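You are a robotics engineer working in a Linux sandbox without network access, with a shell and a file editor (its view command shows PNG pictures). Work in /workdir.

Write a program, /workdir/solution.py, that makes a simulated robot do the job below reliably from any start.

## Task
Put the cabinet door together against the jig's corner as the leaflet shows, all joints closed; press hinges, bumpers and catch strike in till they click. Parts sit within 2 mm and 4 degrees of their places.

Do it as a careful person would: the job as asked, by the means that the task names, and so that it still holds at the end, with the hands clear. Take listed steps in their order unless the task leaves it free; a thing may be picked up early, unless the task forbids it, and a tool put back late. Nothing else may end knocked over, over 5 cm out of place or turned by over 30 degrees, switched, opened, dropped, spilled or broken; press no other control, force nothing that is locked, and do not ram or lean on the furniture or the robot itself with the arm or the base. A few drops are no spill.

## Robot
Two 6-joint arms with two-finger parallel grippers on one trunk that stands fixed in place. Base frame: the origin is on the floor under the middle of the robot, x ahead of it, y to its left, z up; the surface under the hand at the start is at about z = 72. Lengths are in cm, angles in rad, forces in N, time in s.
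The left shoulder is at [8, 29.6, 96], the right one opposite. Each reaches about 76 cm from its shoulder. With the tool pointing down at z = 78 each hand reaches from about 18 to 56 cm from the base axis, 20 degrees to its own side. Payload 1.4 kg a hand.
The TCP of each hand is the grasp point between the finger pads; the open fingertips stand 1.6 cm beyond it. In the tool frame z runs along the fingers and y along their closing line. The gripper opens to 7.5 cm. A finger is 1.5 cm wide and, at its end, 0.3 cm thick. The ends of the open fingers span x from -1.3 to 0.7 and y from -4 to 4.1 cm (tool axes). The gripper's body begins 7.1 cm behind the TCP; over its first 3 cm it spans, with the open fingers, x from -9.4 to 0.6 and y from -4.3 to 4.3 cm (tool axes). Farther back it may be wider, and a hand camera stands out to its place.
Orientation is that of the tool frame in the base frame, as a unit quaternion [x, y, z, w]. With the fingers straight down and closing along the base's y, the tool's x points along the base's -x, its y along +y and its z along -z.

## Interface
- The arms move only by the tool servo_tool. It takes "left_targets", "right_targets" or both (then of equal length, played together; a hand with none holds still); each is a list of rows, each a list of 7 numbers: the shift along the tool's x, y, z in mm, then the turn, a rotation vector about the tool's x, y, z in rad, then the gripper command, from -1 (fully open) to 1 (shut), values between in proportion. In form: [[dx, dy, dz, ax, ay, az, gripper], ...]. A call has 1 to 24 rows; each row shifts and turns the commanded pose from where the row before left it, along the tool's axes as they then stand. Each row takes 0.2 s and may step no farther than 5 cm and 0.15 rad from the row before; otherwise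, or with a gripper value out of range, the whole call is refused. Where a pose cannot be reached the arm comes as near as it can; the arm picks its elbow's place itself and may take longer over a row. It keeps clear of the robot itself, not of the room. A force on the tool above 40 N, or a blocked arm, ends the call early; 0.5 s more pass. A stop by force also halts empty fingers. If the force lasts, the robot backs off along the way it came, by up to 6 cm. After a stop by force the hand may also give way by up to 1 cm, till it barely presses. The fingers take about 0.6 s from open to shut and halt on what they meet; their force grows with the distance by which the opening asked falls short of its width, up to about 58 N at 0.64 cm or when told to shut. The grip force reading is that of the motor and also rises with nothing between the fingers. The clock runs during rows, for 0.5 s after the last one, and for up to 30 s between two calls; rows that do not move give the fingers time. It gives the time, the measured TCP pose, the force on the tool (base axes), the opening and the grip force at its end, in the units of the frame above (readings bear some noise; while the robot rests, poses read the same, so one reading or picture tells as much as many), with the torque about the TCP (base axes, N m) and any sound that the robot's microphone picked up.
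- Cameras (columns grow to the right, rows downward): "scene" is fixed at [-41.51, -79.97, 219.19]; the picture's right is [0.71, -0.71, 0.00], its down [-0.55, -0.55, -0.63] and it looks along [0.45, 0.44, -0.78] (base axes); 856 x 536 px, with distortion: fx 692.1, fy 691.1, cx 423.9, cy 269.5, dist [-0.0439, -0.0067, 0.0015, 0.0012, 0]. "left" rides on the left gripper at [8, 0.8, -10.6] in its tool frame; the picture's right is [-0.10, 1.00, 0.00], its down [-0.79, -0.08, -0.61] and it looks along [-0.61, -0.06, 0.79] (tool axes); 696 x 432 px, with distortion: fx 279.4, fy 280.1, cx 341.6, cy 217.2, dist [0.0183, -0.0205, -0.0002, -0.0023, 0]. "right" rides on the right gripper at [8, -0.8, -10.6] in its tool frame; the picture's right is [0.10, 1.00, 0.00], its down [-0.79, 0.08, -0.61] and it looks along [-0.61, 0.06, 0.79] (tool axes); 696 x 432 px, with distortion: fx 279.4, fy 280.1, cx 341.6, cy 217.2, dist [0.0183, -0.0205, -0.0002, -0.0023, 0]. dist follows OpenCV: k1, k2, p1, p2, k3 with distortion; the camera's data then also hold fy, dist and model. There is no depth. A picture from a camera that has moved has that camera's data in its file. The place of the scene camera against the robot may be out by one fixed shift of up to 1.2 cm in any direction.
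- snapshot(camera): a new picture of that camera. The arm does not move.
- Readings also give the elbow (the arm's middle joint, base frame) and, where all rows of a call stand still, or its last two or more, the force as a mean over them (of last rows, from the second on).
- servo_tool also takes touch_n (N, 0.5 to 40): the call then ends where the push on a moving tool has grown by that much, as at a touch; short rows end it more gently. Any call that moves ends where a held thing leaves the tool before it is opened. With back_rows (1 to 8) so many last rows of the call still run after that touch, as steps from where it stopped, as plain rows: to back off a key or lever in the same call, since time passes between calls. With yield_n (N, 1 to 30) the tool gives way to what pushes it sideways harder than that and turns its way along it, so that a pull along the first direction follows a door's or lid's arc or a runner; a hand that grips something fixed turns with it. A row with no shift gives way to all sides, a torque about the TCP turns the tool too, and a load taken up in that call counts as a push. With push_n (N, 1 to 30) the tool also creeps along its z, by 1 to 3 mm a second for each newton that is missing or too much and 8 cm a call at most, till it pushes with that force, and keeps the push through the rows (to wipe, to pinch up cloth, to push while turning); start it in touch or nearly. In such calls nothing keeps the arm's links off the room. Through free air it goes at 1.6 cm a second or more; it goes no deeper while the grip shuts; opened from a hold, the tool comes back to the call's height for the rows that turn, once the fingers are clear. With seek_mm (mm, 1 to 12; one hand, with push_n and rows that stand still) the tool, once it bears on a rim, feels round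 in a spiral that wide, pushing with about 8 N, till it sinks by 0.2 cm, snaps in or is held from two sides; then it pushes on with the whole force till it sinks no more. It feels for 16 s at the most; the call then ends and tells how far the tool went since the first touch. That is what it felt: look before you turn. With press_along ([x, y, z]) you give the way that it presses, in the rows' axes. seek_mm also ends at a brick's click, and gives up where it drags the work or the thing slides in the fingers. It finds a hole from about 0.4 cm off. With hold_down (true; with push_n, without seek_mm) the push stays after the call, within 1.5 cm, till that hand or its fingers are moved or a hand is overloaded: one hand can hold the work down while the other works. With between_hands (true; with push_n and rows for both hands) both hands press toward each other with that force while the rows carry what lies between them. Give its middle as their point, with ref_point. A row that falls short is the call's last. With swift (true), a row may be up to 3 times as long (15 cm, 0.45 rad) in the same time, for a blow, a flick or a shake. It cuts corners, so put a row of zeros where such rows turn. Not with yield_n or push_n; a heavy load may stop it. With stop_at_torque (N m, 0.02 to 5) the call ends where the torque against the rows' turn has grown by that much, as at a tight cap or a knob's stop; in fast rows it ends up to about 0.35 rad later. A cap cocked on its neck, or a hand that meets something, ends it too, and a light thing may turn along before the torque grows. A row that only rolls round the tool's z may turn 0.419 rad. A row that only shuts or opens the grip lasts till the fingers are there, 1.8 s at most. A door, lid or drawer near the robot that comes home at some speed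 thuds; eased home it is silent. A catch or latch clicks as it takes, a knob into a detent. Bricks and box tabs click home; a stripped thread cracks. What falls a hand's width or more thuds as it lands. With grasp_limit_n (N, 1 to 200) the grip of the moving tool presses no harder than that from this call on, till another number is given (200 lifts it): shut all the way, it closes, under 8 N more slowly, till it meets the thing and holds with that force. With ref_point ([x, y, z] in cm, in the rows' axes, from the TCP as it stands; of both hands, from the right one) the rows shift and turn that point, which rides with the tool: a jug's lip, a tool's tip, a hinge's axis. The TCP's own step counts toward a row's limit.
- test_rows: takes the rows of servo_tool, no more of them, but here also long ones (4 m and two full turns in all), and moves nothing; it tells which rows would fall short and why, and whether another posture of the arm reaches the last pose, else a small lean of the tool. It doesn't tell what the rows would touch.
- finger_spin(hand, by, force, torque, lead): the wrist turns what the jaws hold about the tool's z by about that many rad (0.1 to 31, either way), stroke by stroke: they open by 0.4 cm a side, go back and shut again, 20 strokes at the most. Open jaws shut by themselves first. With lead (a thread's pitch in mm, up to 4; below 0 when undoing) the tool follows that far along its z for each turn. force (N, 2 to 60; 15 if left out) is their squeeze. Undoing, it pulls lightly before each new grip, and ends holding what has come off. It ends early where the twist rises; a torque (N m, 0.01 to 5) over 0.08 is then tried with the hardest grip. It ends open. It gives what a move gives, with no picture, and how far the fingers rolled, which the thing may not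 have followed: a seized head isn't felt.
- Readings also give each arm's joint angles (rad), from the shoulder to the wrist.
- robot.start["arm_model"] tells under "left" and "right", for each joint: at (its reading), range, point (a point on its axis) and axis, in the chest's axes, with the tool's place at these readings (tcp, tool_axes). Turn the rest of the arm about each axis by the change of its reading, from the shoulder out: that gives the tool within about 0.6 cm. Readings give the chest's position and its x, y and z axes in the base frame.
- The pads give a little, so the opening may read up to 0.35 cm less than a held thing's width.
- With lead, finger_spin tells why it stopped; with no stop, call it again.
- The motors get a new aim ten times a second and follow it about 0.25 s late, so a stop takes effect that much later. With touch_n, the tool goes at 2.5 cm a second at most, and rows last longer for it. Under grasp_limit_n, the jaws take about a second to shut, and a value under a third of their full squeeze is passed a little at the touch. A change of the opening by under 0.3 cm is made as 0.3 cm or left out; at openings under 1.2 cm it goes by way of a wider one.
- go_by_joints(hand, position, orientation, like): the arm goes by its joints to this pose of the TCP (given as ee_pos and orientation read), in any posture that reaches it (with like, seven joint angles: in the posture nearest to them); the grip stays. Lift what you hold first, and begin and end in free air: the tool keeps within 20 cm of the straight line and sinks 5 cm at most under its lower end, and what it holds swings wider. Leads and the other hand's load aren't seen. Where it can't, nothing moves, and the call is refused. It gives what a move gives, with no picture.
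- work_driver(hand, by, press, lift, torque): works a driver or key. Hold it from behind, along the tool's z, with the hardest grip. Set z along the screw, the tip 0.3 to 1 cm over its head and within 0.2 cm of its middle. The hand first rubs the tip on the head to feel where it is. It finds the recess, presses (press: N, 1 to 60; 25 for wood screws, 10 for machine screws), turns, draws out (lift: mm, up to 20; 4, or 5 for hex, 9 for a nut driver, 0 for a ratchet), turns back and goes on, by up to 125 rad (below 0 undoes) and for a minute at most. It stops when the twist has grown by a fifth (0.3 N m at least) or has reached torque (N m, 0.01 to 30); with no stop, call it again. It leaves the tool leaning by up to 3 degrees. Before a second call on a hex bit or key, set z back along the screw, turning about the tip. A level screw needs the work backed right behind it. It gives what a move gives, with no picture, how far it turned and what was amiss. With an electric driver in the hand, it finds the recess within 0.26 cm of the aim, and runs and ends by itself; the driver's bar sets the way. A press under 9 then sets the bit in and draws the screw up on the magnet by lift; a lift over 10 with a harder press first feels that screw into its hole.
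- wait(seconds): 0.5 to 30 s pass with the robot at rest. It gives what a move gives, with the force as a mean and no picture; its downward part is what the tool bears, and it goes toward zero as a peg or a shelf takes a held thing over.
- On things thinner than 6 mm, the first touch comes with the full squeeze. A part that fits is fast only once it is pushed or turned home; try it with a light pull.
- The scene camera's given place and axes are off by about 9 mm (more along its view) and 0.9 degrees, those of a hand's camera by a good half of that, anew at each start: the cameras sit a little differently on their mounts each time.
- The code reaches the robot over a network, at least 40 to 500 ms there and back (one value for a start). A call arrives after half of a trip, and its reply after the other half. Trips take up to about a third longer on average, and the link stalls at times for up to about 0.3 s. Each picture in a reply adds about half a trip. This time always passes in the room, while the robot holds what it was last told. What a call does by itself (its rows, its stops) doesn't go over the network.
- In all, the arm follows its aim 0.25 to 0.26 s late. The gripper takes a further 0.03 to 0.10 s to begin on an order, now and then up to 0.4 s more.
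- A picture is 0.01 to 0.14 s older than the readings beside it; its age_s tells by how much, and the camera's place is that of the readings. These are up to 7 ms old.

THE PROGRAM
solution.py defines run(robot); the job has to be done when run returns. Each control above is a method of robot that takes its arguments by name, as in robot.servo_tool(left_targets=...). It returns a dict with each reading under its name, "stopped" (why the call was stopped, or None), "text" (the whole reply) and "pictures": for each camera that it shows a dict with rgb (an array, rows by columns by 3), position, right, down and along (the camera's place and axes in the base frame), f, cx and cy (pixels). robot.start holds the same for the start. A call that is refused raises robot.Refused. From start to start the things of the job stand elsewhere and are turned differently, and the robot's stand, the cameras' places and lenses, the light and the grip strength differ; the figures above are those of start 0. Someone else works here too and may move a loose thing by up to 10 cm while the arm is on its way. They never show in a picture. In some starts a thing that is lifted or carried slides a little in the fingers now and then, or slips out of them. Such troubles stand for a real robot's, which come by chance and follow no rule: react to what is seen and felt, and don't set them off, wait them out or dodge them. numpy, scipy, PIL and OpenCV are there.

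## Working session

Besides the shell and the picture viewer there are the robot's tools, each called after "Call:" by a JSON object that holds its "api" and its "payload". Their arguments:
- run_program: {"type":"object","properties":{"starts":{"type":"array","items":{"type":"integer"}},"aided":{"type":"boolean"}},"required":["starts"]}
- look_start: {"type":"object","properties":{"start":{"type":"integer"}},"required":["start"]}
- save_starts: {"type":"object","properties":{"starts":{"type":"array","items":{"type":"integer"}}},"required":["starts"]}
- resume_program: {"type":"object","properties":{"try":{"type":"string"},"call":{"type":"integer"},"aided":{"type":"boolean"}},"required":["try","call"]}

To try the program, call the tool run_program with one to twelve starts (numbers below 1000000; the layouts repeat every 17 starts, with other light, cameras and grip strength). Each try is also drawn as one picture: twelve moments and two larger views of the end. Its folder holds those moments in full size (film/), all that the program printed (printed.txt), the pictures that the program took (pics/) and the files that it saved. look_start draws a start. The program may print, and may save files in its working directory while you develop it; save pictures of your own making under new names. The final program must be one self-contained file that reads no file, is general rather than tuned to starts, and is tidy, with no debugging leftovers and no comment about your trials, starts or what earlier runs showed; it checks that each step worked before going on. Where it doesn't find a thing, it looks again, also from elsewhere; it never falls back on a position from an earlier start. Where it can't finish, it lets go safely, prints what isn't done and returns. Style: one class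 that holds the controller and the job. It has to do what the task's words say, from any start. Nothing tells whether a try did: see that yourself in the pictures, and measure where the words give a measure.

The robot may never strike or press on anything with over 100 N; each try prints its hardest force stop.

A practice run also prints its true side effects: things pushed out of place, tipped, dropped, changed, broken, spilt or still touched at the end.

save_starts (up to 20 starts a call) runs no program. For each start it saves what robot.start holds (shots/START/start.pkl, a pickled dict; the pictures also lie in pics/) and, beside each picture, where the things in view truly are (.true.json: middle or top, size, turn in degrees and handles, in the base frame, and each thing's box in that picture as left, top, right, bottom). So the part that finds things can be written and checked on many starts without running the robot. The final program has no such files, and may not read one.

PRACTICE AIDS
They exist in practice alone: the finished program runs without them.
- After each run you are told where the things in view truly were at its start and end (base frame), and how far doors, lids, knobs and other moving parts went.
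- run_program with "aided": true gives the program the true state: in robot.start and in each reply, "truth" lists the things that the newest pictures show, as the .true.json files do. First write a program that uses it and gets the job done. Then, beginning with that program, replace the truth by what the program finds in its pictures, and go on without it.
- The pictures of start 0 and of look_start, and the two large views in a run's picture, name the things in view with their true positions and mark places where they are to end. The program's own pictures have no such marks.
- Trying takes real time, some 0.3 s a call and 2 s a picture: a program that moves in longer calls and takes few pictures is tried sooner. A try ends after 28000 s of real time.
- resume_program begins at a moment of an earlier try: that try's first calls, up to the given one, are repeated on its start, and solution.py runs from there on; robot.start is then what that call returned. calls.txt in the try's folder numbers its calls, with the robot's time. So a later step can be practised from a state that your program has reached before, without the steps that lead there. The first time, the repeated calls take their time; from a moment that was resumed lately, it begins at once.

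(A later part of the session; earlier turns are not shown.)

```bash
cd /workdir; ls; ls dev dev/src; wc -l dev/src/*; cat dev/src/00_head* dev/src/10_robot* dev/src/15_parts*
```

```text
dev
pics
runs
shots
solution.py
start0
v
dev:
G.pkl
__pycache__
a1.py
an1.py
an2.py
ba0.py
ba1.py
build.sh
bund.pkl
c1.py
c2.py
c3.py
c42.py
cache
cam.py
core0.py
d1.py
d2.py
d3.py
d4.py
d5.py
data.py
devbot.py
devrun.py
door.py
door_old.py
e.py
e1.pkl
e1.py
e2.pkl
e2.py
e3.py
e4.py
e41.py
e42.py
e43.py
e5.py
e6.py
ed.py
eq.pkl
ev1.py
ev2.py
f1.py
f2.py
f3.py
fin2.py
fin3.py
finger.py
fingers.pkl
fit0.py
g1.py
g2.py
g3.py
g4.py
g5.py
g6.py
g7.py
h0.pkl
h1.py
h2.py
h3.py
h4.py
h5.py
h6.py
h7.py
h8.py
jig0.pkl
k1.py
kin.py
lay.pkl
lay.py
lg.sh
m1.py
m2.py
m3.py
m4.py
m5.py
m6.py
m7.py
m8.py
m9.py
mem.py
mont.py
o1.txt
o2.txt
o3.txt
o4.txt
p1.py
p2.py
p3.py
p4.py
p5.py
p6.py
proxy.py
q1.py
q2.py
q3.py
r1.py
r2.py
r3.py
s1.py
src
src_bak1
src_bak10
src_bak2
src_bak3
src_bak4
src_bak5
src_bak6
src_bak7
src_bak8
src_bak9
stub_whole.py
t1.py
t2.py
t3.py
t4.py
t5.py
t6.py
t7.py
v1.py
v2.py
v3.py
view.py
w1.pkl
w1.txt
w2.pkl
w2.txt
wide.py

dev/src:
00_head.py
10_robot.py
15_parts.py
20_pictures.py
25_fit.py
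30_find.py
40_plan.py
50_class.py
60_handle.py
99_run.py
    81 dev/src/00_head.py
   155 dev/src/10_robot.py
   119 dev/src/15_parts.py
   247 dev/src/20_pictures.py
   124 dev/src/25_fit.py
   260 dev/src/30_find.py
   195 dev/src/40_plan.py
   200 dev/src/50_class.py
   871 dev/src/60_handle.py
     4 dev/src/99_run.py
  2256 total
"""Puts the plank door together in its jig and presses its hardware in.

Lengths are in cm. A pose is a 4 x 4 matrix in the base frame; most functions also take stacks of them.
The arms' readings are a few degrees off, so the job begins by calibrating both arms and their cameras
from pictures. Every part is then found in pictures, carried, pushed home and measured again.
"""
import contextlib
import itertools
from types import SimpleNamespace

import cv2
import numpy as np
from scipy import linalg, ndimage, optimize, sparse
from scipy.sparse.csgraph import connected_components
from scipy.spatial import ConvexHull
from scipy.spatial.transform import Rotation

X, Y, Z = np.eye(3)


# ---------------------------------------------------------------- poses

def pose(shift=(0, 0, 0), turn=(0, 0, 0)):
    """The pose with this position and rotation vector."""
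    shift, turn = np.broadcast_arrays(np.asarray(shift, float), np.asarray(turn, float))
    frame = np.zeros(shift.shape[:-1] + (4, 4))
    frame[..., :3, :3] = Rotation.from_rotvec(np.array(turn).reshape(-1, 3)).as_matrix().reshape(shift.shape + (3,))
    frame[..., :3, 3] = shift
    frame[..., 3, 3] = 1
    return frame


def turned(axis, degrees):
    return pose(turn=np.multiply.outer(np.radians(degrees), axis))


def inv(frame):
    back = np.zeros_like(frame)
    back[..., :3, :3] = np.swapaxes(frame[..., :3, :3], -1, -2)
    back[..., :3, 3:] = -back[..., :3, :3] @ frame[..., :3, 3:]
    back[..., 3, 3] = 1
    return back


def apply(frame, points):
    return np.asarray(points) @ np.swapaxes(frame[..., :3, :3], -1, -2) + frame[..., None, :3, 3]


def rotvec(frame):
    return Rotation.from_matrix(frame[..., :3, :3].reshape(-1, 3, 3)).as_rotvec().reshape(frame.shape[:-2] + (3,))


def nudged(frame, twist):
    """The pose shifted and turned about its own origin, both in base axes."""
    moved = pose(turn=twist[..., 3:]) @ frame
    moved[..., :3, 3] = frame[..., :3, 3] + twist[..., :3]
    return moved


def twist_between(start, end):
    return np.concatenate([end[..., :3, 3] - start[..., :3, 3], rotvec(end @ inv(start))], -1)


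def carried(start, end):
    """The matrix that turns a twist about one point into the same twist about another."""
    return np.block([[np.eye(3), np.cross(end - start, np.eye(3))], [np.zeros((3, 3)), np.eye(3)]])


def length(vectors):
    return np.linalg.norm(vectors, axis=-1)


def unit(vectors):
    return vectors / np.maximum(length(vectors), 1e-9)[..., None]


def grid(*axes):
    """All combinations of the given coordinates, one to a row."""
    return np.stack(np.meshgrid(*axes, indexing="ij"), -1).reshape(-1, len(axes)).astype(float)


# ---------------------------------------------------------------- the robot (the right arm mirrors the left)

HANDS = {"left": 1, "right": -1}
LINKS = np.array([[6, 30, 96], [2, 0, 0], [0, 0, 26.4], [24.5, 0, 6], [0, 0, -7.4], [0, 0, 0]])
AXES = np.array([-Z, Y, Y, Y, X, Z])
ZEROS = np.array([0, 0, 1, 1, 1, 0]) * np.pi / 2
LIMITS = np.array([[-2.583, -1.536, 0.3, -1.536, 0.035, -2.059], [3.019, 2.059, 3.054, 1.536, 3.107, 2.059]])
WRIST = np.array([-4.4, 0, -16.63])
LINK_WEIGHTS = 9.8 * np.array([1.5, 1.0, 0.45, 0.4, 0.7])
DOWN = turned(Y, 180)
FULL_OPENING = 7.5
FRICTION = np.array([3, 6, 5.5, 5, 4.5, 4]) / 1000  # how far each joint trails its command
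STIFFNESS = np.array([75, 75, 75, 11, 11, 10]) * 100  # N cm for each rad that a joint is off its command
FINGERTIP = np.array([-0.15, 0, 1.5])

# A finger's sections: z, the x of its sloping edge, and its thickness. Its straight edge lies at FINGER_FRONT.
FINGER_FRONT = 0.57
FINGER = np.array([[1.6, -0.9, 0.27], [0.9, -1.2, 0.38], [-0.4, -2.3, 0.57], [-1.6, -3.4, 0.86], [-2.4, -4.2, 1.15],
                   [-6.0, -8.4, 2.5], [-7.1, -9.4, 2.6]])
# Straight edges of the fingers' outline as the left camera sees it: the finger's side and two points.
FINGER_EDGES = np.array([
    [-1, 0.609, -2.380, -5.216, 0.603, -0.888, -1.665], [-1, 0.575, -0.625, -0.594, 0.578, -0.273, 1.335],
    [-1, -1.188, 0.000, 0.785, -3.973, -0.163, -2.320], [-1, 0.421, -2.475, -6.256, -1.277, -2.474, -6.257],
    [1, 0.568, 0.874, -1.566, 0.570, 2.175, -4.661], [1, 0.547, 0.292, 1.336, 0.554, 0.602, -0.407],
    [1, -1.033, -0.007, 0.949, -3.364, 0.107, -1.641], [1, 0.387, 2.465, -5.747, 0.389, 2.466, -6.721],
    [1, 0.153, 2.531, -6.939, -0.582, 2.537, -6.935], [1, 0.628, -1.481, -6.440, 0.611, -2.730, -6.430]])

# Each joint truly stands off its reading by a constant, by its give under load and by its backlash.
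JOINT_ERRORS = np.array([[0] * 6, [0, 5e-4, 7e-4, 8e-3, 11e-3, 9e-3], [24e-4, 5e-4, 5e-4, 10e-4, 15e-4, 5e-4]])
JOINT_ERROR_SPREAD = np.array([[1e-4, 0.007, 0.007, 0.035, 0.035, 0.035], [1e-4] * 3 + [1e-3] * 3, [4e-4] * 6])
MOUNT_SPREAD = np.repeat([0.8, 0.012], 3)
VIEW_SPREAD = np.repeat([0.03, 0.0008], 3)


def mirrored(hand, frame):
    flip = np.array([1, HANDS[hand], 1, 1])
    return frame * flip * flip[:, None]


def aimed(x, y, z, yaw=0, pitch=0, lean=0):
    """A tool pose: fingers down, then leant to the left, pitched outward and turned about the vertical."""
    return pose([x, y, z]) @ turned(Z, yaw) @ turned(Y, -pitch) @ turned(X, lean) @ DOWN


def drawn_mount(hand):
    """The camera's pose in the tool frame by the robot's data."""
    side = HANDS[hand]
    right, along = np.array([-0.0975 * side, 0.9952, 0]), np.array([-0.6083, -0.0596 * side, 0.7915])
    axes = np.column_stack([right, np.cross(along, right), along])
    return pose([8, 0.8 * side, -10.6], Rotation.from_matrix(axes).as_rotvec())


def forward(hand, joints):
    """The frames of the six joints and of the tool."""
    frame, frames = np.eye(4), []
    for i in range(6):
        frame = frame @ pose(LINKS[i], np.multiply.outer(joints[..., i] - ZEROS[i], AXES[i]))
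        frames.append(frame)
    frames.append(frame @ DOWN @ pose(-WRIST))
    return mirrored(hand, np.stack(frames, -3))


def inverse(hand, tool):
    """The joint angles for a tool pose, elbow up. Out of reach, the elbow's angle falls outside its limits."""
    link = mirrored(hand, tool) @ pose(WRIST) @ DOWN
    x, y, z = np.moveaxis(link[..., :3, 3] - LINKS[0], -1, 0)
    swing = -np.arctan2(y, x)
    wrist = pose(turn=np.multiply.outer(swing, Z)) @ link
    pitch = np.arctan2(wrist[..., 0, 2], wrist[..., 2, 2])
    out = np.hypot(x, y) - LINKS[1, 0] - LINKS[4, 2] * np.sin(pitch)
    up = z - LINKS[4, 2] * np.cos(pitch)
    upper, fore = length(LINKS[2]), length(LINKS[3])
    bend = np.arccos(np.clip((out ** 2 + up ** 2 - upper ** 2 - fore ** 2) / (2 * upper * fore), -1, 1))
    lift = np.arctan2(out, up) - np.arctan2(fore * np.sin(bend), upper + fore * np.cos(bend))
    elbow = bend + np.arctan2(LINKS[3, 2], LINKS[3, 0])
    side = np.pi / 2 - np.arcsin(np.clip(wrist[..., 1, 2], -1, 1))
    roll = np.arctan2(wrist[..., 1, 0], wrist[..., 1, 1])
    return np.stack([swing, lift, elbow, pitch + np.pi - lift - elbow, side, roll], -1)


def slack(joints):
    """How far the joint nearest to a limit is from it."""
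    return np.minimum(joints - LIMITS[0], LIMITS[1] - joints).min(-1)


def jacobian(hand, frames, point):
    """For each joint, the twist that it gives to a point riding with the tool."""
    axes = HANDS[hand] * np.einsum("...jik,jk->...ji", frames[..., :6, :3, :3], AXES * [1, HANDS[hand], 1])
    return np.concatenate([np.cross(axes, point[..., None, :] - frames[..., :6, :3, 3]), axes], -1)


def bearing(arm, frames, force):
    """The joints' torques, in N cm, with which the arm's working point exerts a force."""
    levers = jacobian(arm.hand, frames, apply(frames[..., -1, :, :], [arm.point])[..., 0, :])[..., :3]
    return np.einsum("...ij,...j->...i", levers, force @ base_of(arm)[:3, :3])


def error_terms(arm, joints, force):
    """What JOINT_ERRORS are multiplied by. The arm's drift is the way that each joint last moved."""
    frames = forward(arm.hand, joints)
    origins = frames[..., :3, 3]
    centres = [(origins[..., i, :] + origins[..., i + 1, :]) / 2 for i in range(1, 5)]
    centres.append(apply(frames[..., 6, :, :], [[WRIST[0], 0, -10]])[..., 0, :])
    torque = -(bearing(arm, frames, force) + sum(weight * jacobian(arm.hand, frames, centre)[..., 2] * (np.arange(6) <= i + 1)
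                                                 for i, (weight, centre) in enumerate(zip(LINK_WEIGHTS, centres)))) / 100
    return np.stack([np.ones_like(torque), torque, np.clip(torque / 0.05 - arm.drift, -1, 1)], -2)


def finger_points(opening, sections=FINGER, across=(0, 1)):
    """Points on the outer and inner faces of both fingers, in the tool frame."""
    points = np.array([[FINGER_FRONT + (back - FINGER_FRONT) * part, opening / 2 + layer * thickness * (1 - part / 2), z]
                       for z, back, thickness in sections for part in across for layer in (0, 1)])
    return np.stack([points, points * [1, -1, 1]])


def base_of(arm):
    return pose(arm.state[24:27], arm.state[27:30])


def joints_for(arm, tools):
    """The joint angles that the arm reads with its tool truly at these poses, but for its give."""
    return inverse(arm.hand, inv(base_of(arm)) @ tools) - arm.state[:6]


def off_body(points):
    """How far points in the robot's frame are from its platform, the arms' feet and the mast."""
    x, y, z = np.moveaxis(points, -1, 0)
    above = np.minimum(z - 85, np.minimum(np.hypot(x - 6, np.abs(y) - 30) - 7, np.hypot(x, y) - 9))
    return np.maximum(np.maximum(x - 16.8, np.abs(y) - 44.5), above)


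def eased(count):
    parts = np.linspace(0, 1, count + 1)
    return 0.4 * parts + 0.6 * parts ** 2 * (3 - 2 * parts)


def between(arm, start, end, parts):
    """Poses between two, as the joints turn evenly; where the tool turns little, it keeps to the straight line."""
    parts = parts[:, None]
    joints = joints_for(arm, start) * (1 - parts) + joints_for(arm, end) * parts
    path = base_of(arm) @ forward(arm.hand, joints + arm.state[:6])[:, -1]
    if length(twist_between(start, end)[3:]) < 0.3:
        path[:, :3, 3] = start[:3, 3] * (1 - parts) + end[:3, 3] * parts
    return path


def reachable_steps(start, path):
    """The path with its first poses drawn toward the start, so that no step is longer than a row may be."""
    path = path.copy()
    for i, goal in enumerate(path):
        step = twist_between(start, goal)
        start = path[i] = nudged(start, step / max(1, length(step[:3]) / 4.9, length(step[3:]) / 0.148))
    return path


# ---------------------------------------------------------------- the parts
# The jig's frame is the world: its origin is the inner corner on the plate, x runs to the far fence, y to the left one.

BENCH = -0.6
TABLE, WOOD, WHITE, PLATE, METAL, RUBBER = range(6)


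def box(x, y, z, bevel=0.0):
    cuts = (1 - np.eye(3)) * bevel if bevel else np.zeros((1, 3))
    return np.concatenate([grid(*([low + cut, high - cut] for (low, high), cut in zip((x, y, z), row))) for row in cuts])


def lathe(profile, x=0.0, y=0.0, sides=16):
    """Points round an upright axis; the profile lists radii and heights."""
    angles = np.arange(sides) * 2 * np.pi / sides
    return np.array([[x + r * np.cos(angle), y - r * np.sin(angle), z] for r, z in profile for angle in angles])


def rim(corners, closed=True, spacing=0.45, trim=0.25):
    """Points and directions along a polygon's sides. Seen from above, the light face lies to their left."""
    corners, rows = np.asarray(corners, float), []
    for start, end in zip(corners[:None if closed else -1], np.roll(corners, -1, 0)):
        span = length(end - start)
        places = np.linspace(trim, span - trim, int(span / spacing) + 1) if span > 3 * trim else [span / 2]
        rows += [[start + (end - start) * place / span, (end - start) / span] for place in places]
    return np.array(rows)


def top_rim(piece):
    (x0, y0, _), (x1, y1, z) = piece.min(0), piece.max(0)
    return rim([[x0, y0, z], [x1, y0, z], [x1, y1, z], [x0, y1, z]])


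def shape(name, colour, pieces, rests=(0,), rims=None, turns=(0,), lengthwise=0 * X, **more):
    """A kind of thing: convex pieces, the tilts about its y at which it rests, and the turns that leave it the same."""
    points = np.concatenate(pieces)
    rests = np.array([pose(-apply(tilt, points)[:, 2].min() * Z) @ tilt for tilt in turned(Y, rests)])
    faces = [np.unique(ConvexHull(piece).equations.round(5), axis=0) for piece in pieces]
    return SimpleNamespace(name=name, colour=colour, pieces=pieces, faces=faces, points=points, rests=rests, rims=rims,
                           middle=(points.min(0) + points.max(0)) / 2, turns=turned(Z, turns), lengthwise=lengthwise, **more)


def board(name, colour, size, holes=(), groove=None, tongues=()):
    """A flat part with holes (x, y, radius) in its top. Its marks are spots that look darker than those beside them."""
    half = np.array(size) / 2
    body = box(*np.column_stack([-half, half]))
    rims = [top_rim(body)] + [rim(lathe([(r, half[2])], x, y, 24 if r > 1 else 8)) for x, y, r in holes]
    marks = [[[x, y, half[2]], (r + 0.5) * X, Z] for x, y, r in holes]
    if groove is not None:
        along = np.cross(groove, Z) * half
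        marks += [[groove * half + along * part + 0.1 * Z, 0.58 * Z, groove] for part in (-0.7, -0.35, 0, 0.35, 0.7)]
    return shape(name, colour, [body, *tongues], rims=np.concatenate(rims), turns=(0,) if marks else (0, 180), half=half,
                 marks=np.array(marks), lengthwise=np.eye(3)[half.argmax()])


HINGE_STILE = board("hinge stile", WOOD, (5.5, 28, 1.9), groove=-X,
                    holes=[hole for y in (-8, 8) for hole in ((0.5, y, 1.75), (-0.45, y - 2.35, 0.4), (-0.45, y + 2.35, 0.4))])
CATCH_STILE = board("catch stile", WOOD, (5.5, 28, 1.9), groove=X, holes=[(-1, y, 0.41) for y in (-11.5, 0, 11.5)])
RAIL = board("rail", WOOD, (12, 5, 1.9), groove=-Y, tongues=[box((-6.7, 6.7), (-1.75, 2.5), (-0.3, 0.3))])
PLANK = board("plank", WHITE, (4.4, 19.4, 0.6))
BLOCK = board("block", WOOD, (2.5, 13, 1.5))
HINGE = shape("hinge", METAL, rests=(0, -105), pieces=[
    lathe([(1.53, -1.2), (1.73, -0.95), (1.73, 0)]), lathe([(1.88, 0), (1.88, 0.1)]), box((-1.9, 0.3), (-3.1, 3.1), (0, 0.1)),
    *(lathe([(0.28, -1), (0.39, -0.8), (0.39, 0)], -0.95, y, 8) for y in (-2.35, 2.35)),
    box((0.27, 0.95), (-0.64, 0.64), (0, 2)), box((-0.1, 1.3), (-0.85, 0.85), (1.5, 6.6), 0.12)])
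BUMPER = shape("bumper", RUBBER, rests=(-90, 180, 0), turns=np.arange(-90, 90, 15), pieces=[
    lathe([(0.7, 0), (0.7, 0.85), (0.5, 1.1)]), lathe([(0.3, -0.9), (0.4, -0.75), (0.4, 0)])])
STRIKE = shape("catch strike", METAL, rests=(0, -90, 180), turns=np.arange(-90, 90, 15), pieces=[
    lathe([(0.9, 0), (0.9, 0.93), (0.84, 1)]), lathe([(0.32, -0.8), (0.4, -0.68), (0.4, 0)])])
STRIPS = [box((-16.72, -6.3), (y - 0.6, y + 0.6), (0, 0.62)) for y in (-9, -19)]
FENCES = [box((0, 1.5), (-30.5, 1.5), (0, 1.2)), box((-26.5, 0), (0, 1.5), (0, 1.2))]
RACK = [box((x - 0.5, x + 0.5), (-53.7, -33.5), (BENCH, 0.3)) for x in (-10.2, -22.2)] + [box((-22, -10), (-34.5, -33.5), (BENCH, 0.3))]
JIG = shape("jig", PLATE, [box((-26.5, 1.5), (-30.5, 1.5), (BENCH, 0)), *STRIPS, *FENCES, *RACK], rims=np.concatenate(
    [*map(top_rim, STRIPS), rim([[-0.5, -30.5, 0], [-26.5, -30.5, 0], [-26.5, -0.5, 0]], False),
     rim([[0.07, -0.5, 0], [0.07, -29.5, 0]], False)]))
LEAN = np.array([0.47, 0, 0.883])
LEAFLET = shape("leaflet", WHITE, [np.concatenate([grid(np.linspace(-21.3, 21.3, 9), np.linspace(0, 30, 7), [-0.3]) @ [Y, LEAN, X],
                                                   grid([5, 10, 15, 19], [-21.3, 21.3], [0, 0.3])])],
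                rims=rim([21 * Y + 14 * LEAN, 21 * Y, -21 * Y, -21 * Y + 14 * LEAN], False))
BOARDS = HINGE_STILE, CATCH_STILE, RAIL, RAIL, PLANK, PLANK, PLANK
HARDWARE = HINGE, HINGE, BUMPER, BUMPER, STRIKE
LOOK_ALIKE = {WOOD: [WOOD], WHITE: [WHITE], METAL: [WHITE, METAL, RUBBER], RUBBER: [METAL, RUBBER]}


# The boards in the leaflet's order: each one's place, where it may be let go from there, and the pushes that take it home.
# The grooves are deeper than the planks need, so a push of no force is stopped by sight; each plank moves the last one on.
DOOR = [(HINGE_STILE, pose([-2.75, -14, 0.95]), grid([-4.75, -6.75, -8.75], [-1.4], [0.62]), [(Y, 5), (X, 5), (Y, 5)]),
        (RAIL, pose([-11.5, -2.5, 0.95]), [[-1.8, -1, 0]], [(Y, 5), (X, 5)]),
        (PLANK, pose([-7.25, -14, 0.92]), [[-1.75, -2.6, 0]], [(Y, 3), (X, 0)]),
        (PLANK, pose([-11.58, -14, 0.92]), [[-1.45, -2.6, 0]], [(Y, 3), (X, 0)]),
        (PLANK, pose([-15.9, -14, 0.92]), [[-0.3, -2.9, 0]], [(X, 0), (Y, 3), (X, 0)]),
        (RAIL, pose([-11.5, -25.6, 0.95], np.pi * Z), [[-1.7, -1.6, 0]], [(X, 4), (Y, 0), (X, 5)]),
        (CATCH_STILE, pose([-20.25, -14, 0.95]), [[-1.55, -1.3, 0]], [(Y, 5), (X, 5)])]
# The hardware in the leaflet's order: the stile that takes it, and the mouth of its hole there.
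SEATS = [(HINGE, HINGE_STILE, [0.5, 8, 0.95]), (HINGE, HINGE_STILE, [0.5, -8, 0.95]), (STRIKE, CATCH_STILE, [-1, 0, 0.95]),
         (BUMPER, CATCH_STILE, [-1, 11.5, 0.95]), (BUMPER, CATCH_STILE, [-1, -11.5, 0.95])]
# Where the fingertips bear on it, from its middle, in two rounds: a push that is off the peg's line jams it.
PRESSES = np.array([[0 * X, 0.25 * X, -0.25 * X], [0 * Y, 0.25 * Y, -0.25 * Y]])


def thing_at(kind, frame):
    return SimpleNamespace(kind=kind, pose=frame, riders=[], tried=[], goal=None, home=False, clicked=False)


def top_of(thing):
    return apply(thing.pose, thing.kind.points)[:, 2].max()


def near_jig(points, margin):
    """Whether any of these points is over the jig's plate or within a margin of it."""
    plate = JIG.pieces[0][:, :2]
    return (np.abs(points[..., :2] - plate.mean(0)) < np.ptp(plate, axis=0) / 2 + margin).all(-1).any(-1)


def shift_to(thing, frame):
    """Gives a thing a new pose; the hardware that sits in it goes along."""
    for rider in thing.riders:
        rider.pose = frame @ inv(thing.pose) @ rider.pose
    thing.pose = frame
```

```bash
cd /workdir; cat dev/src/20_pictures* dev/src/25_fit*
```

```text
# ---------------------------------------------------------------- pictures

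BENCH_TONE = np.float32([55, 100, 128])
# By material: how its tones step at its outline, from outside to inside.
TINTS = {WOOD: [2, 0, 0], WHITE: [1, 0.5, 0], PLATE: [2, 0, 0], METAL: [0, 1, 0], RUBBER: [-0.3, 1, 0]}


def pixels(view, local):
    """Where points given in the camera's frame appear in its picture."""
    depth = np.maximum(local[..., 2], 0.5)
    x, y = local[..., 0] / depth, local[..., 1] / depth
    k1, k2, p1, p2 = view.distortion[:4].tolist()
    r = x * x + y * y
    fade = 3.2 / np.maximum(r, 3.2)
    gain = 1 + fade * r * (k1 + fade * r * k2)
    (fx, _, cx), (_, fy, cy) = view.lens[:2].tolist()
    return np.stack([fx * (x * gain + fade * (2 * p1 * x * y + p2 * (r + 2 * x * x))) + cx,
                     fy * (y * gain + fade * (p1 * (r + 2 * y * y) + 2 * p2 * x * y)) + cy], -1).astype(np.float32)


def sample(image, spots, mode=cv2.INTER_LINEAR):
    """The image's values at these pixel positions; zero outside it."""
    flat = spots.reshape(-1, 2).astype(np.float32)
    padded = np.concatenate([flat, np.zeros((1024 - len(flat) % 1024, 2), np.float32)]).reshape(-1, 1024, 2)
    values = cv2.remap(image, padded, None, mode).reshape(-1, *image.shape[2:])[:len(flat)]
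    return values.reshape(spots.shape[:-1] + image.shape[2:])


def project(view, points):
    """Pixels of base-frame points, and which of them the picture shows clear of the gripper."""
    back = inv(view.pose).astype(points.dtype)
    local = points @ back[:3, :3].T + back[:3, 3]
    spots = pixels(view, local)
    return spots, (local[..., 2] > 1) & (sample(view.clear, spots, cv2.INTER_NEAREST) > 0)


def rays(view, spots):
    """Directions of these pixels in the camera's frame, at unit depth."""
    flat = cv2.undistortPointsIter(np.asarray(spots, float).reshape(-1, 1, 2), view.lens, view.distortion, None, None,
                                   (cv2.TERM_CRITERIA_COUNT, 20, 0)).reshape(-1, 2)
    return np.column_stack([flat, np.ones(len(flat))])


def paint(image, view, pieces, value, margin=0):
    """Fills in the outlines of convex pieces given in the camera's frame."""
    for piece in pieces:
        outline = cv2.convexHull(np.round(pixels(view, piece) * 8).astype(np.int32))
        cv2.fillConvexPoly(image, outline, value, shift=3)
        if margin:
            cv2.polylines(image, [outline], True, value, 2 * margin, shift=3)
    return image


def clear_of_gripper(view, mount):
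    """The mask of pixels that show neither the camera's own gripper nor the lens's rim."""
    rows, columns = view.rgb.shape[:2]
    mask = np.zeros((rows, columns), np.uint8)
    cv2.circle(mask, (columns // 2, rows // 2), int(1.3 * view.lens[0, 0]), 1, -1)
    mask[:2], mask[-2:], mask[:, :2], mask[:, -2:] = 0, 0, 0, 0
    pieces = [side for i in range(len(FINGER) - 1) for side in finger_points(view.opening, FINGER[i:i + 2])]
    pieces.append(grid([-9.4, 0.8], [-4.6, 4.6], [-9, -6.3]))
    return paint(mask, view, [apply(inv(mount), piece) for piece in pieces], 0, margin=3)


def log_tones(rgb):
    """Brightness, blueness and greenness, as logarithms: a shadow changes the first one alone."""
    logs = np.log(rgb.astype(np.float32) + 6)
    return logs @ np.array([[1 / 3, -1, -0.5], [1 / 3, 0, 1], [1 / 3, 1, -0.5]], np.float32)


def bench_tone(views, points):
    """The log_tones of the bench top, the brownest thing among these points, as one camera sees it."""
    sights = [(view, *project(view, points)) for view in views]
    tones = log_tones(np.concatenate([sample(cv2.blur(view.rgb, (3, 3)), spots[seen]) for view, spots, seen in sights]))
    brown = np.abs(tones[:, 1] - np.percentile(tones[:, 1], 12)) < 0.06
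    return np.median(tones[brown], 0)


def toned(rgb, bench):
    """The picture in brightness, blueness and greenness, scaled so that the bench top reads BENCH_TONE."""
    tones = log_tones(cv2.GaussianBlur(rgb.astype(np.float32), (0, 0), 0.6)) - bench
    tones[..., 0] = np.exp(tones[..., 0]) - 1
    return np.clip(BENCH_TONE + 0.5 + tones * np.float32([BENCH_TONE[0], 100, 100]), 0, 255).astype(np.uint8)


def likeness(tones, colour):
    """From 0 to 1, how much these tones look like that material."""
    light, blue, green = np.moveaxis(tones.astype(np.float32) - BENCH_TONE, -1, 0)

    def above(values, low, high):
        return np.clip((values - low) / (high - low), 0, 1)

    if colour == TABLE:
        return above(blue, 30, 15) * above(green, -11, -6)
    if colour == WOOD:
        return above(light + blue, -10, 90) * above(blue, 48, 36)
    if colour == WHITE:
        return above(light, 5, 50) * above(blue, 30, 45)
    if colour == PLATE:
        return above(green, -4, -10) * above(light, 10, -15)
    if colour == METAL:
        return above(blue - 22 * above(light, 5, -25), 25, 45)
    return above(blue, 45, 70) * above(light, 10, -10)


def plane(low, high, step, z):
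    """A level grid of points, x along the rows and y along the columns."""
    xs, ys = np.arange(low[0], high[0], step), np.arange(low[1], high[1], step)
    return grid(xs, ys, [z]).astype(np.float32).reshape(len(xs), len(ys), 3)


# ---------------------------------------------------------------- calibration

def outline_distance(rgb):
    """Signed distance in pixels to the outline of the dark gripper before a light wall, at threefold size."""
    grey = cv2.resize(rgb.mean(2, dtype=np.float32), None, fx=3, fy=3, interpolation=cv2.INTER_CUBIC)
    rows, columns = grey.shape
    split = cv2.threshold(grey[rows // 2:, columns // 5:-columns // 5].clip(0, 255).astype(np.uint8), 0, 1, cv2.THRESH_OTSU)[0]
    low, high = (cv2.blur(spread(grey, np.ones((25, 25))), (9, 9)) for spread in (cv2.erode, cv2.dilate))
    dark = grey < np.where((low < split) & (high > split) & (high - low > 70), (low + high) / 2, split)
    outlines = cv2.findContours(dark.astype(np.uint8), cv2.RETR_EXTERNAL, cv2.CHAIN_APPROX_NONE)[0]
    gripper = max(outlines, key=lambda outline: cv2.pointPolygonTest(outline, (columns / 2, 0.95 * rows), True))
    inside = cv2.drawContours(np.zeros(dark.shape, np.uint8), [gripper], -1, 1, -1)
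    distance = cv2.distanceTransform(1 - inside, cv2.DIST_L2, 5) - cv2.distanceTransform(inside, cv2.DIST_L2, 5)
    return cv2.GaussianBlur(distance + inside - np.float32(0.5), (0, 0), 1.2) / 3


def mount_from_fingers(hand, views):
    """The twist from the drawn to the true camera mount by the fingers' outline, and the misfit in pixels."""
    maps = [outline_distance(view.rgb) for view in views]
    along = np.linspace(0, 1, 7)[:, None, None]
    edges = FINGER_EDGES[:, 1:4] * (1 - along) + FINGER_EDGES[:, 4:] * along

    def misfit(scaled):
        back, parts = inv(nudged(drawn_mount(hand), scaled * MOUNT_SPREAD)), []
        for view, distance in zip(views, maps):
            points = (edges + FINGER_EDGES[:, :1] * view.opening / 2 * Y).reshape(-1, 3) * [1, HANDS[hand], 1]
            spots = pixels(view, apply(back, points)) * 3 + 1
            parts.append(ndimage.map_coordinates(distance, spots.T[::-1], order=1, mode="nearest"))
        return np.concatenate(parts + [0.3 * scaled])

    def slopes(scaled):
        return optimize.approx_fprime(scaled, misfit, 0.01)

    fit = optimize.least_squares(misfit, np.zeros(6), slopes, loss="soft_l1", f_scale=0.5)
    return fit.x * MOUNT_SPREAD, np.percentile(np.abs(fit.fun), 80)


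def matched_features(views, level):
    """Features of the bench in all views: the view and the ray of each, and the pairs that look alike."""
    sift = cv2.SIFT_create(contrastThreshold=0.015, edgeThreshold=6, enable_precise_upscale=True)
    found = []
    for view in views:
        y = view.pose[1, 3]
        points = plane([14, y - 33], [76, y + 33], 0.12, level)
        spots, seen = project(view, points)
        flat = sample(cv2.cvtColor(view.rgb, cv2.COLOR_RGB2GRAY), spots, cv2.INTER_CUBIC)
        keys = sift.detect(flat, cv2.erode(seen.astype(np.uint8), np.ones((11, 11))))
        keys = [cv2.KeyPoint(*key.pt, key.size, 0, key.response, key.octave)
                for key in {key.pt: key for key in keys if key.size < 12}.values()]
        looks = sift.compute(flat, keys)[1]
        at = np.array([key.pt for key in keys])
        places = points[0, 0] + np.column_stack([at[:, ::-1] * 0.12, np.zeros(len(at))])
        found.append((places, rays(view, project(view, places)[0]), np.sqrt(looks / looks.sum(1, keepdims=True))))
    first = np.cumsum([0] + [len(places) for places, _, _ in found])
    pairs = []
    for (i, a), (j, b) in itertools.combinations(enumerate(found), 2):
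        alike = (a[2] @ b[2].T) * (length(a[0][:, None] - b[0]) < 8)
        rows, best = np.arange(len(alike)), alike.argmax(1)
        second, top = np.partition(alike, -2)[:, -2:].T
        good = (alike.argmax(0)[best] == rows) & (top > 0.9) & (1 - top < 0.55 * (1 - second))
        if good.sum() >= 8:
            pairs.append(np.column_stack([first[i] + rows[good], first[j] + best[good]]))
    owners = np.repeat(np.arange(len(views)), np.diff(first))
    return owners, np.concatenate([ray for _, ray, _ in found]), np.concatenate(pairs)


def true_frames(hand, state, joints, terms):
    """The frames of forward by a calibration state: the joints' errors, the camera mount's, then the robot's pose."""
    return pose(state[24:27], state[27:30]) @ forward(hand, joints + (terms * state[:18].reshape(3, 6)).sum(-2))


def modelled_cameras(views, state):
    """Camera poses and their derivatives by the state, which goes on with a small twist for each view."""
    hand, terms = views[0].hand, np.array([view.terms for view in views])
    frames = true_frames(hand, state, np.array([view.joints for view in views]), terms)
    cameras = frames[:, -1] @ nudged(drawn_mount(hand), state[18:24])
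    by_joints = np.tile(jacobian(hand, frames, cameras[:, :3, 3]).transpose(0, 2, 1), 3) * terms.reshape(-1, 1, 18)
    by_base = [carried(state[24:27], camera[:3, 3]) for camera in cameras]
    slopes = np.concatenate([by_joints, np.kron(np.eye(2), frames[:, -1, :3, :3]), by_base], 2).reshape(-1, 30)
    return nudged(cameras, state[30:].reshape(-1, 6)), np.hstack([slopes, np.eye(len(slopes))])


def adjust_bundle(views, state, prior, spread, sightings, level, level_spread, scales):
    """Fits the state and the landmarks to sightings (view, landmark, ray).

    Returns them, the state's information matrix and each sighting's misfit in pixels.
    """
    owners, marks, directions = sightings
    count, rows, focal = marks.max() + 1, np.arange(len(marks) + 1), views[0].lens[0, 0]
    cameras = modelled_cameras(views, state)[0][owners]
    sight = np.einsum("nij,nj->ni", cameras[:, :3, :3], directions)
    hits = cameras[:, :3, 3] + sight * ((level - cameras[:, 2, 3]) / sight[:, 2])[:, None]
    points = np.column_stack([np.bincount(marks, column) / np.bincount(marks) for column in hits.T])
    for scale in scales:
        cameras, slopes = modelled_cameras(views, state)
        turn, reach = cameras[owners, :3, :3], points[marks] - cameras[owners, :3, 3]
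        local = np.einsum("nji,nj->ni", turn, reach)
        image = local[:, :2] / local[:, 2:]
        error = (directions[:, :2] - image) * focal
        weight = 2 / scale / np.sqrt(1 + (length(error) / scale) ** 2)
        by_point = (np.eye(3)[:2] - image[:, :, None] * Z) @ turn.transpose(0, 2, 1)
        by_point *= (weight * focal / local[:, 2])[:, None, None]
        by_camera = np.concatenate([-by_point, np.cross(by_point, reach[:, None])], 2)
        blocks = np.tile(np.diag([0.01, 0.01, level_spread ** -2]), (count, 1, 1))
        np.add.at(blocks, marks, by_point.transpose(0, 2, 1) @ by_point)
        undo = sparse.bsr_matrix((np.linalg.inv(blocks), np.arange(count), np.arange(count + 1)))
        by_point = sparse.bsr_matrix((by_point, marks, rows))
        by_camera = sparse.bsr_matrix((by_camera, owners, rows), (2 * len(marks), 6 * len(views)))
        pull, mixed = (error * weight[:, None]).ravel(), by_camera.T @ by_point
        point_pull = by_point.T @ pull + np.outer(level - points[:, 2], Z).ravel() / level_spread ** 2
        normal = slopes.T @ (by_camera.T @ by_camera - mixed @ undo @ mixed.T).toarray() @ slopes
        drive = slopes.T @ (by_camera.T @ pull - mixed @ (undo @ point_pull))
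        normal += np.diag(spread ** -2)
        step = np.linalg.solve(normal, drive + (prior - state) / spread ** 2)
        state = state + step
        points += (undo @ (point_pull - mixed.T @ (slopes @ step))).reshape(-1, 3)
    return state, points, normal, length(error)


def calibration(views, mount, level):
    """The state of modelled_cameras that explains how the bench looks in one arm's views, and its information matrix."""
    prior = np.r_[JOINT_ERRORS.ravel(), mount, np.zeros(6 + 6 * len(views))]
    spread = np.r_[JOINT_ERROR_SPREAD.ravel(), np.repeat([0.015, 0.0007, 1e-5, 1e-6], 3), np.tile(VIEW_SPREAD, len(views))]
    owners, directions, pairs = matched_features(views, level)
    ends = pairs.ravel()
    sightings = owners[ends], np.arange(len(ends)) // 2, directions[ends]
    state, points, _, misfit = adjust_bundle(views, prior, prior, spread, sightings, level, 1.0, np.geomspace(60, 3, 9))
    pairs = pairs[(misfit.reshape(-1, 2).max(1) < 2.5) & (np.abs(points[:, 2] - level) < 3)]
    tracks = connected_components(sparse.coo_matrix((np.ones(len(pairs)), pairs.T), (len(owners),) * 2), False)[1]
    sizes, seen_from = np.bincount(tracks), np.bincount(np.unique(np.column_stack([tracks, owners]), axis=0)[:, 0])
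    keep = ((sizes >= 3) & (sizes == seen_from))[tracks]
    sightings = owners[keep], np.unique(tracks[keep], return_inverse=True)[1], directions[keep]
    scales = np.r_[np.geomspace(4, 0.6, 6), [0.6] * 5]
    state, _, information, _ = adjust_bundle(views, state, prior, spread, sightings, level, 100.0, scales)
    information[24:30] = information[:, 24:30] = 0
    return state, information
# ---------------------------------------------------------------- fitting a part's edges to pictures

def silhouette(view, pieces, local):
    """Points and directions, in the part's frame, along the outline of its convex pieces at this pose."""
    flats = [pixels(view, apply(local, piece)) for piece in pieces]
    hulls = [cv2.convexHull(flat, clockwise=True, returnPoints=False)[:, 0] for flat in flats]
    rows = []
    for i, (piece, flat, hull) in enumerate(zip(pieces, flats, hulls)):
        ring = np.append(hull, hull[0])
        travelled = np.r_[0, np.cumsum(length(np.diff(flat[ring], axis=0)))]
        marks = np.arange(1, travelled[-1], max(3, travelled[-1] / 60))
        side = np.searchsorted(travelled, marks) - 1
        direction = np.diff(piece[ring], axis=0)[side]
        points = piece[ring[side]] + direction * ((marks - travelled[side]) / np.diff(travelled)[side])[:, None]
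        spots, outside = pixels(view, apply(local, points)), np.ones(len(points), bool)
        for j, other in enumerate(hulls):
            if j != i:
                corners = flats[j][other]
                inward = unit(np.roll(corners, -1, 0) - corners)[:, ::-1] * [1, -1]
                outside &= ((spots[:, None] - corners) * inward).sum(2).min(1) < -1
        rows.append(np.stack([points, unit(direction)], 1)[outside])
    return np.concatenate(rows)


def edge_matches(view, kind, frame, reach):
    """Looks across each visible edge of the model, this many cm either way, for steps in the picture's tones.

    Returns the edges, their pixels and outward normals, and for each its steps' offsets and strengths.
    """
    local = inv(view.pose) @ frame
    edges = silhouette(view, kind.pieces, local) if kind.rims is None else kind.rims
    edges = edges[project(view, apply(frame, edges[:, 0]))[1]]
    spots = pixels(view, apply(local, edges[:, 0]))
    along = unit(pixels(view, apply(local, edges[:, 0] + 0.05 * edges[:, 1])) - spots)
    normals = along[:, ::-1] * [-1, 1]
    span = np.clip(reach * view.lens[0, 0] / length(local[:3, 3]), 3, 24)
    offsets = np.arange(-round(span) - 1, round(span) + 1.1, 0.5)
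    lines = spots[:, None] + normals[:, None] * offsets[:, None]
    profile = np.mean([sample(view.tones, lines + along[:, None] * k) for k in (-1.2, 0, 1.2)], 0, np.float32)
    steps = (profile[:, :-3] - profile[:, 3:]) / 1.5
    # The lens blurs in linear light, so an edge lies nearer to its bright side than the steepest step does.
    light = profile[:, :-3, 0] + profile[:, 3:, 0]
    steps[..., 0] *= 1.1 * light / (ndimage.maximum_filter1d(light, 11) + 1)
    slope = np.maximum(steps @ TINTS[kind.colour], 0.4 * length(steps))
    before, peak, after = slope[:, :-2], slope[:, 1:-1], slope[:, 2:]
    strength = peak ** 3 / (peak ** 3 + 8 ** 3) * (peak >= before) * (peak > after)
    strength *= sample(view.clear, lines[:, 2:-3], cv2.INTER_NEAREST)
    if kind.rims is not None:
        strength[:, 1:] *= np.cumprod(1 - 0.6 * strength, 1)[:, :-1]
    found = offsets[2:-3] + 0.25 + 0.25 * np.clip((after - before) / (2 * peak - before - after + 1e-6), -1, 1)
    return edges, spots, normals, found, strength


def edge_equations(view, frame, matches, blur):
    """Normal equations for the twist that takes the frame's edges to their matches, and which are there already."""
    edges, spots, normals, found, strength = matches
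    points = apply(frame, edges[:, 0])
    local = apply(inv(view.pose), points)
    scale = view.lens[0, 0] / length(local)[:, None]
    gaps = found - ((pixels(view, local) - spots) * normals).sum(1, keepdims=True)
    likely = strength * np.exp(-0.5 * (gaps / np.maximum(blur * scale, 0.8)) ** 2)
    weight = likely.sum(1) / (likely.sum(1) + 0.1) / (1 + (0.06 * scale[:, 0]) ** 2)
    error = (likely * gaps).sum(1) / (likely.sum(1) + 1e-9)
    across = np.column_stack([normals, -(normals * local[:, :2]).sum(1) / local[:, 2]]) @ view.pose[:3, :3].T
    rows = np.column_stack([across, np.cross(points - frame[:3, 3], across)]) * view.lens[0, 0] / local[:, 2:]
    hits = np.minimum(2 * (strength * (np.abs(gaps) < np.maximum(1.2, 0.07 * scale))).sum(1), 1)
    return rows.T * weight @ rows, rows.T @ (weight * error), hits


def stages(reach):
    """How far edges are looked for, and how widely their matches are then weighed, from coarse to fine."""
    return (reach, np.array([0.6, 0.4, 0.25]) * reach), (reach / 2, np.array([0.15, 0.08, 0.05]) * reach), (0.15, [0.02] * 2)


def fit_edges(kind, guess, views, freedom, reach=0.6):
    """The pose near the guess at which the model's edges lie on the pictures', and the share of them that do.

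    The rows of freedom are the twists by which the guess may be off. A board's long sides fit even where it has slid
    along them, so the share is no more than its ends and holes allow.
    """
    state = np.zeros(len(freedom))
    for span, blurs in stages(reach):
        matches = [edge_matches(view, kind, nudged(guess, state @ freedom), span) for view in views]
        for blur in blurs:
            frame = nudged(guess, state @ freedom)
            normal, drive, hits = zip(*(edge_equations(view, frame, *pair, blur) for view, *pair in zip(views, matches)))
            normal = freedom @ sum(normal) @ freedom.T + np.eye(len(state))
            state = state + np.linalg.solve(normal, freedom @ sum(drive) - state)
    hits, edges = np.concatenate(hits), np.concatenate([match[0] for match in matches])
    ends = hits[np.abs(edges[:, 1] @ kind.lengthwise) < 0.7]
    return nudged(guess, state @ freedom), min(hits.sum() / (len(hits) + 5), 0.2 + (ends.sum() + 1) / (len(ends) + 1))


def best_fit(kind, guesses, views, freedom, reach):
    return max((fit_edges(kind, guess, views, freedom, reach) for guess in guesses), key=lambda fit: fit[1])


def loose(shift, height, tilt, yaw):
    """How far a pose may be off: level shift and height in cm, tilt and yaw in degrees."""
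    return np.diag([shift, shift, height, *np.radians([tilt, tilt, yaw])])


def registration(views, prior, information, things):
    """The calibration state that also puts the edges of things (kind, pose, freedom) where the views show them."""
    ends = np.cumsum([len(prior)] + [len(freedom) for _, _, freedom in things])
    information = linalg.block_diag(information, np.eye(ends[-1] - ends[0]))
    state = prior = np.r_[prior, np.zeros(ends[-1] - ends[0])]
    columns = np.eye(len(state))
    for span, blurs in stages(0.5):
        matches = {}
        for blur in blurs:
            cameras, slopes = modelled_cameras(views, state[:ends[0]])
            normal, drive = information.copy(), information @ (prior - state)
            for (i, view), (j, (kind, guess, freedom)) in itertools.product(enumerate(views), enumerate(things)):
                own = freedom.T @ columns[ends[j]:ends[j + 1]]
                view.pose, frame = cameras[i], nudged(guess, own @ state)
                if (i, j) not in matches:
                    matches[i, j] = edge_matches(view, kind, frame, span)
                square, pull, _ = edge_equations(view, frame, matches[i, j], blur)
                rows = own - carried(view.pose[:3, 3], frame[:3, 3]) @ slopes[6 * i:6 * i + 6] @ columns[:ends[0]]
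                normal += rows.T @ square @ rows
                drive += rows.T @ pull
            state = state + np.linalg.solve(normal, drive)
    return state[:ends[0]]
```

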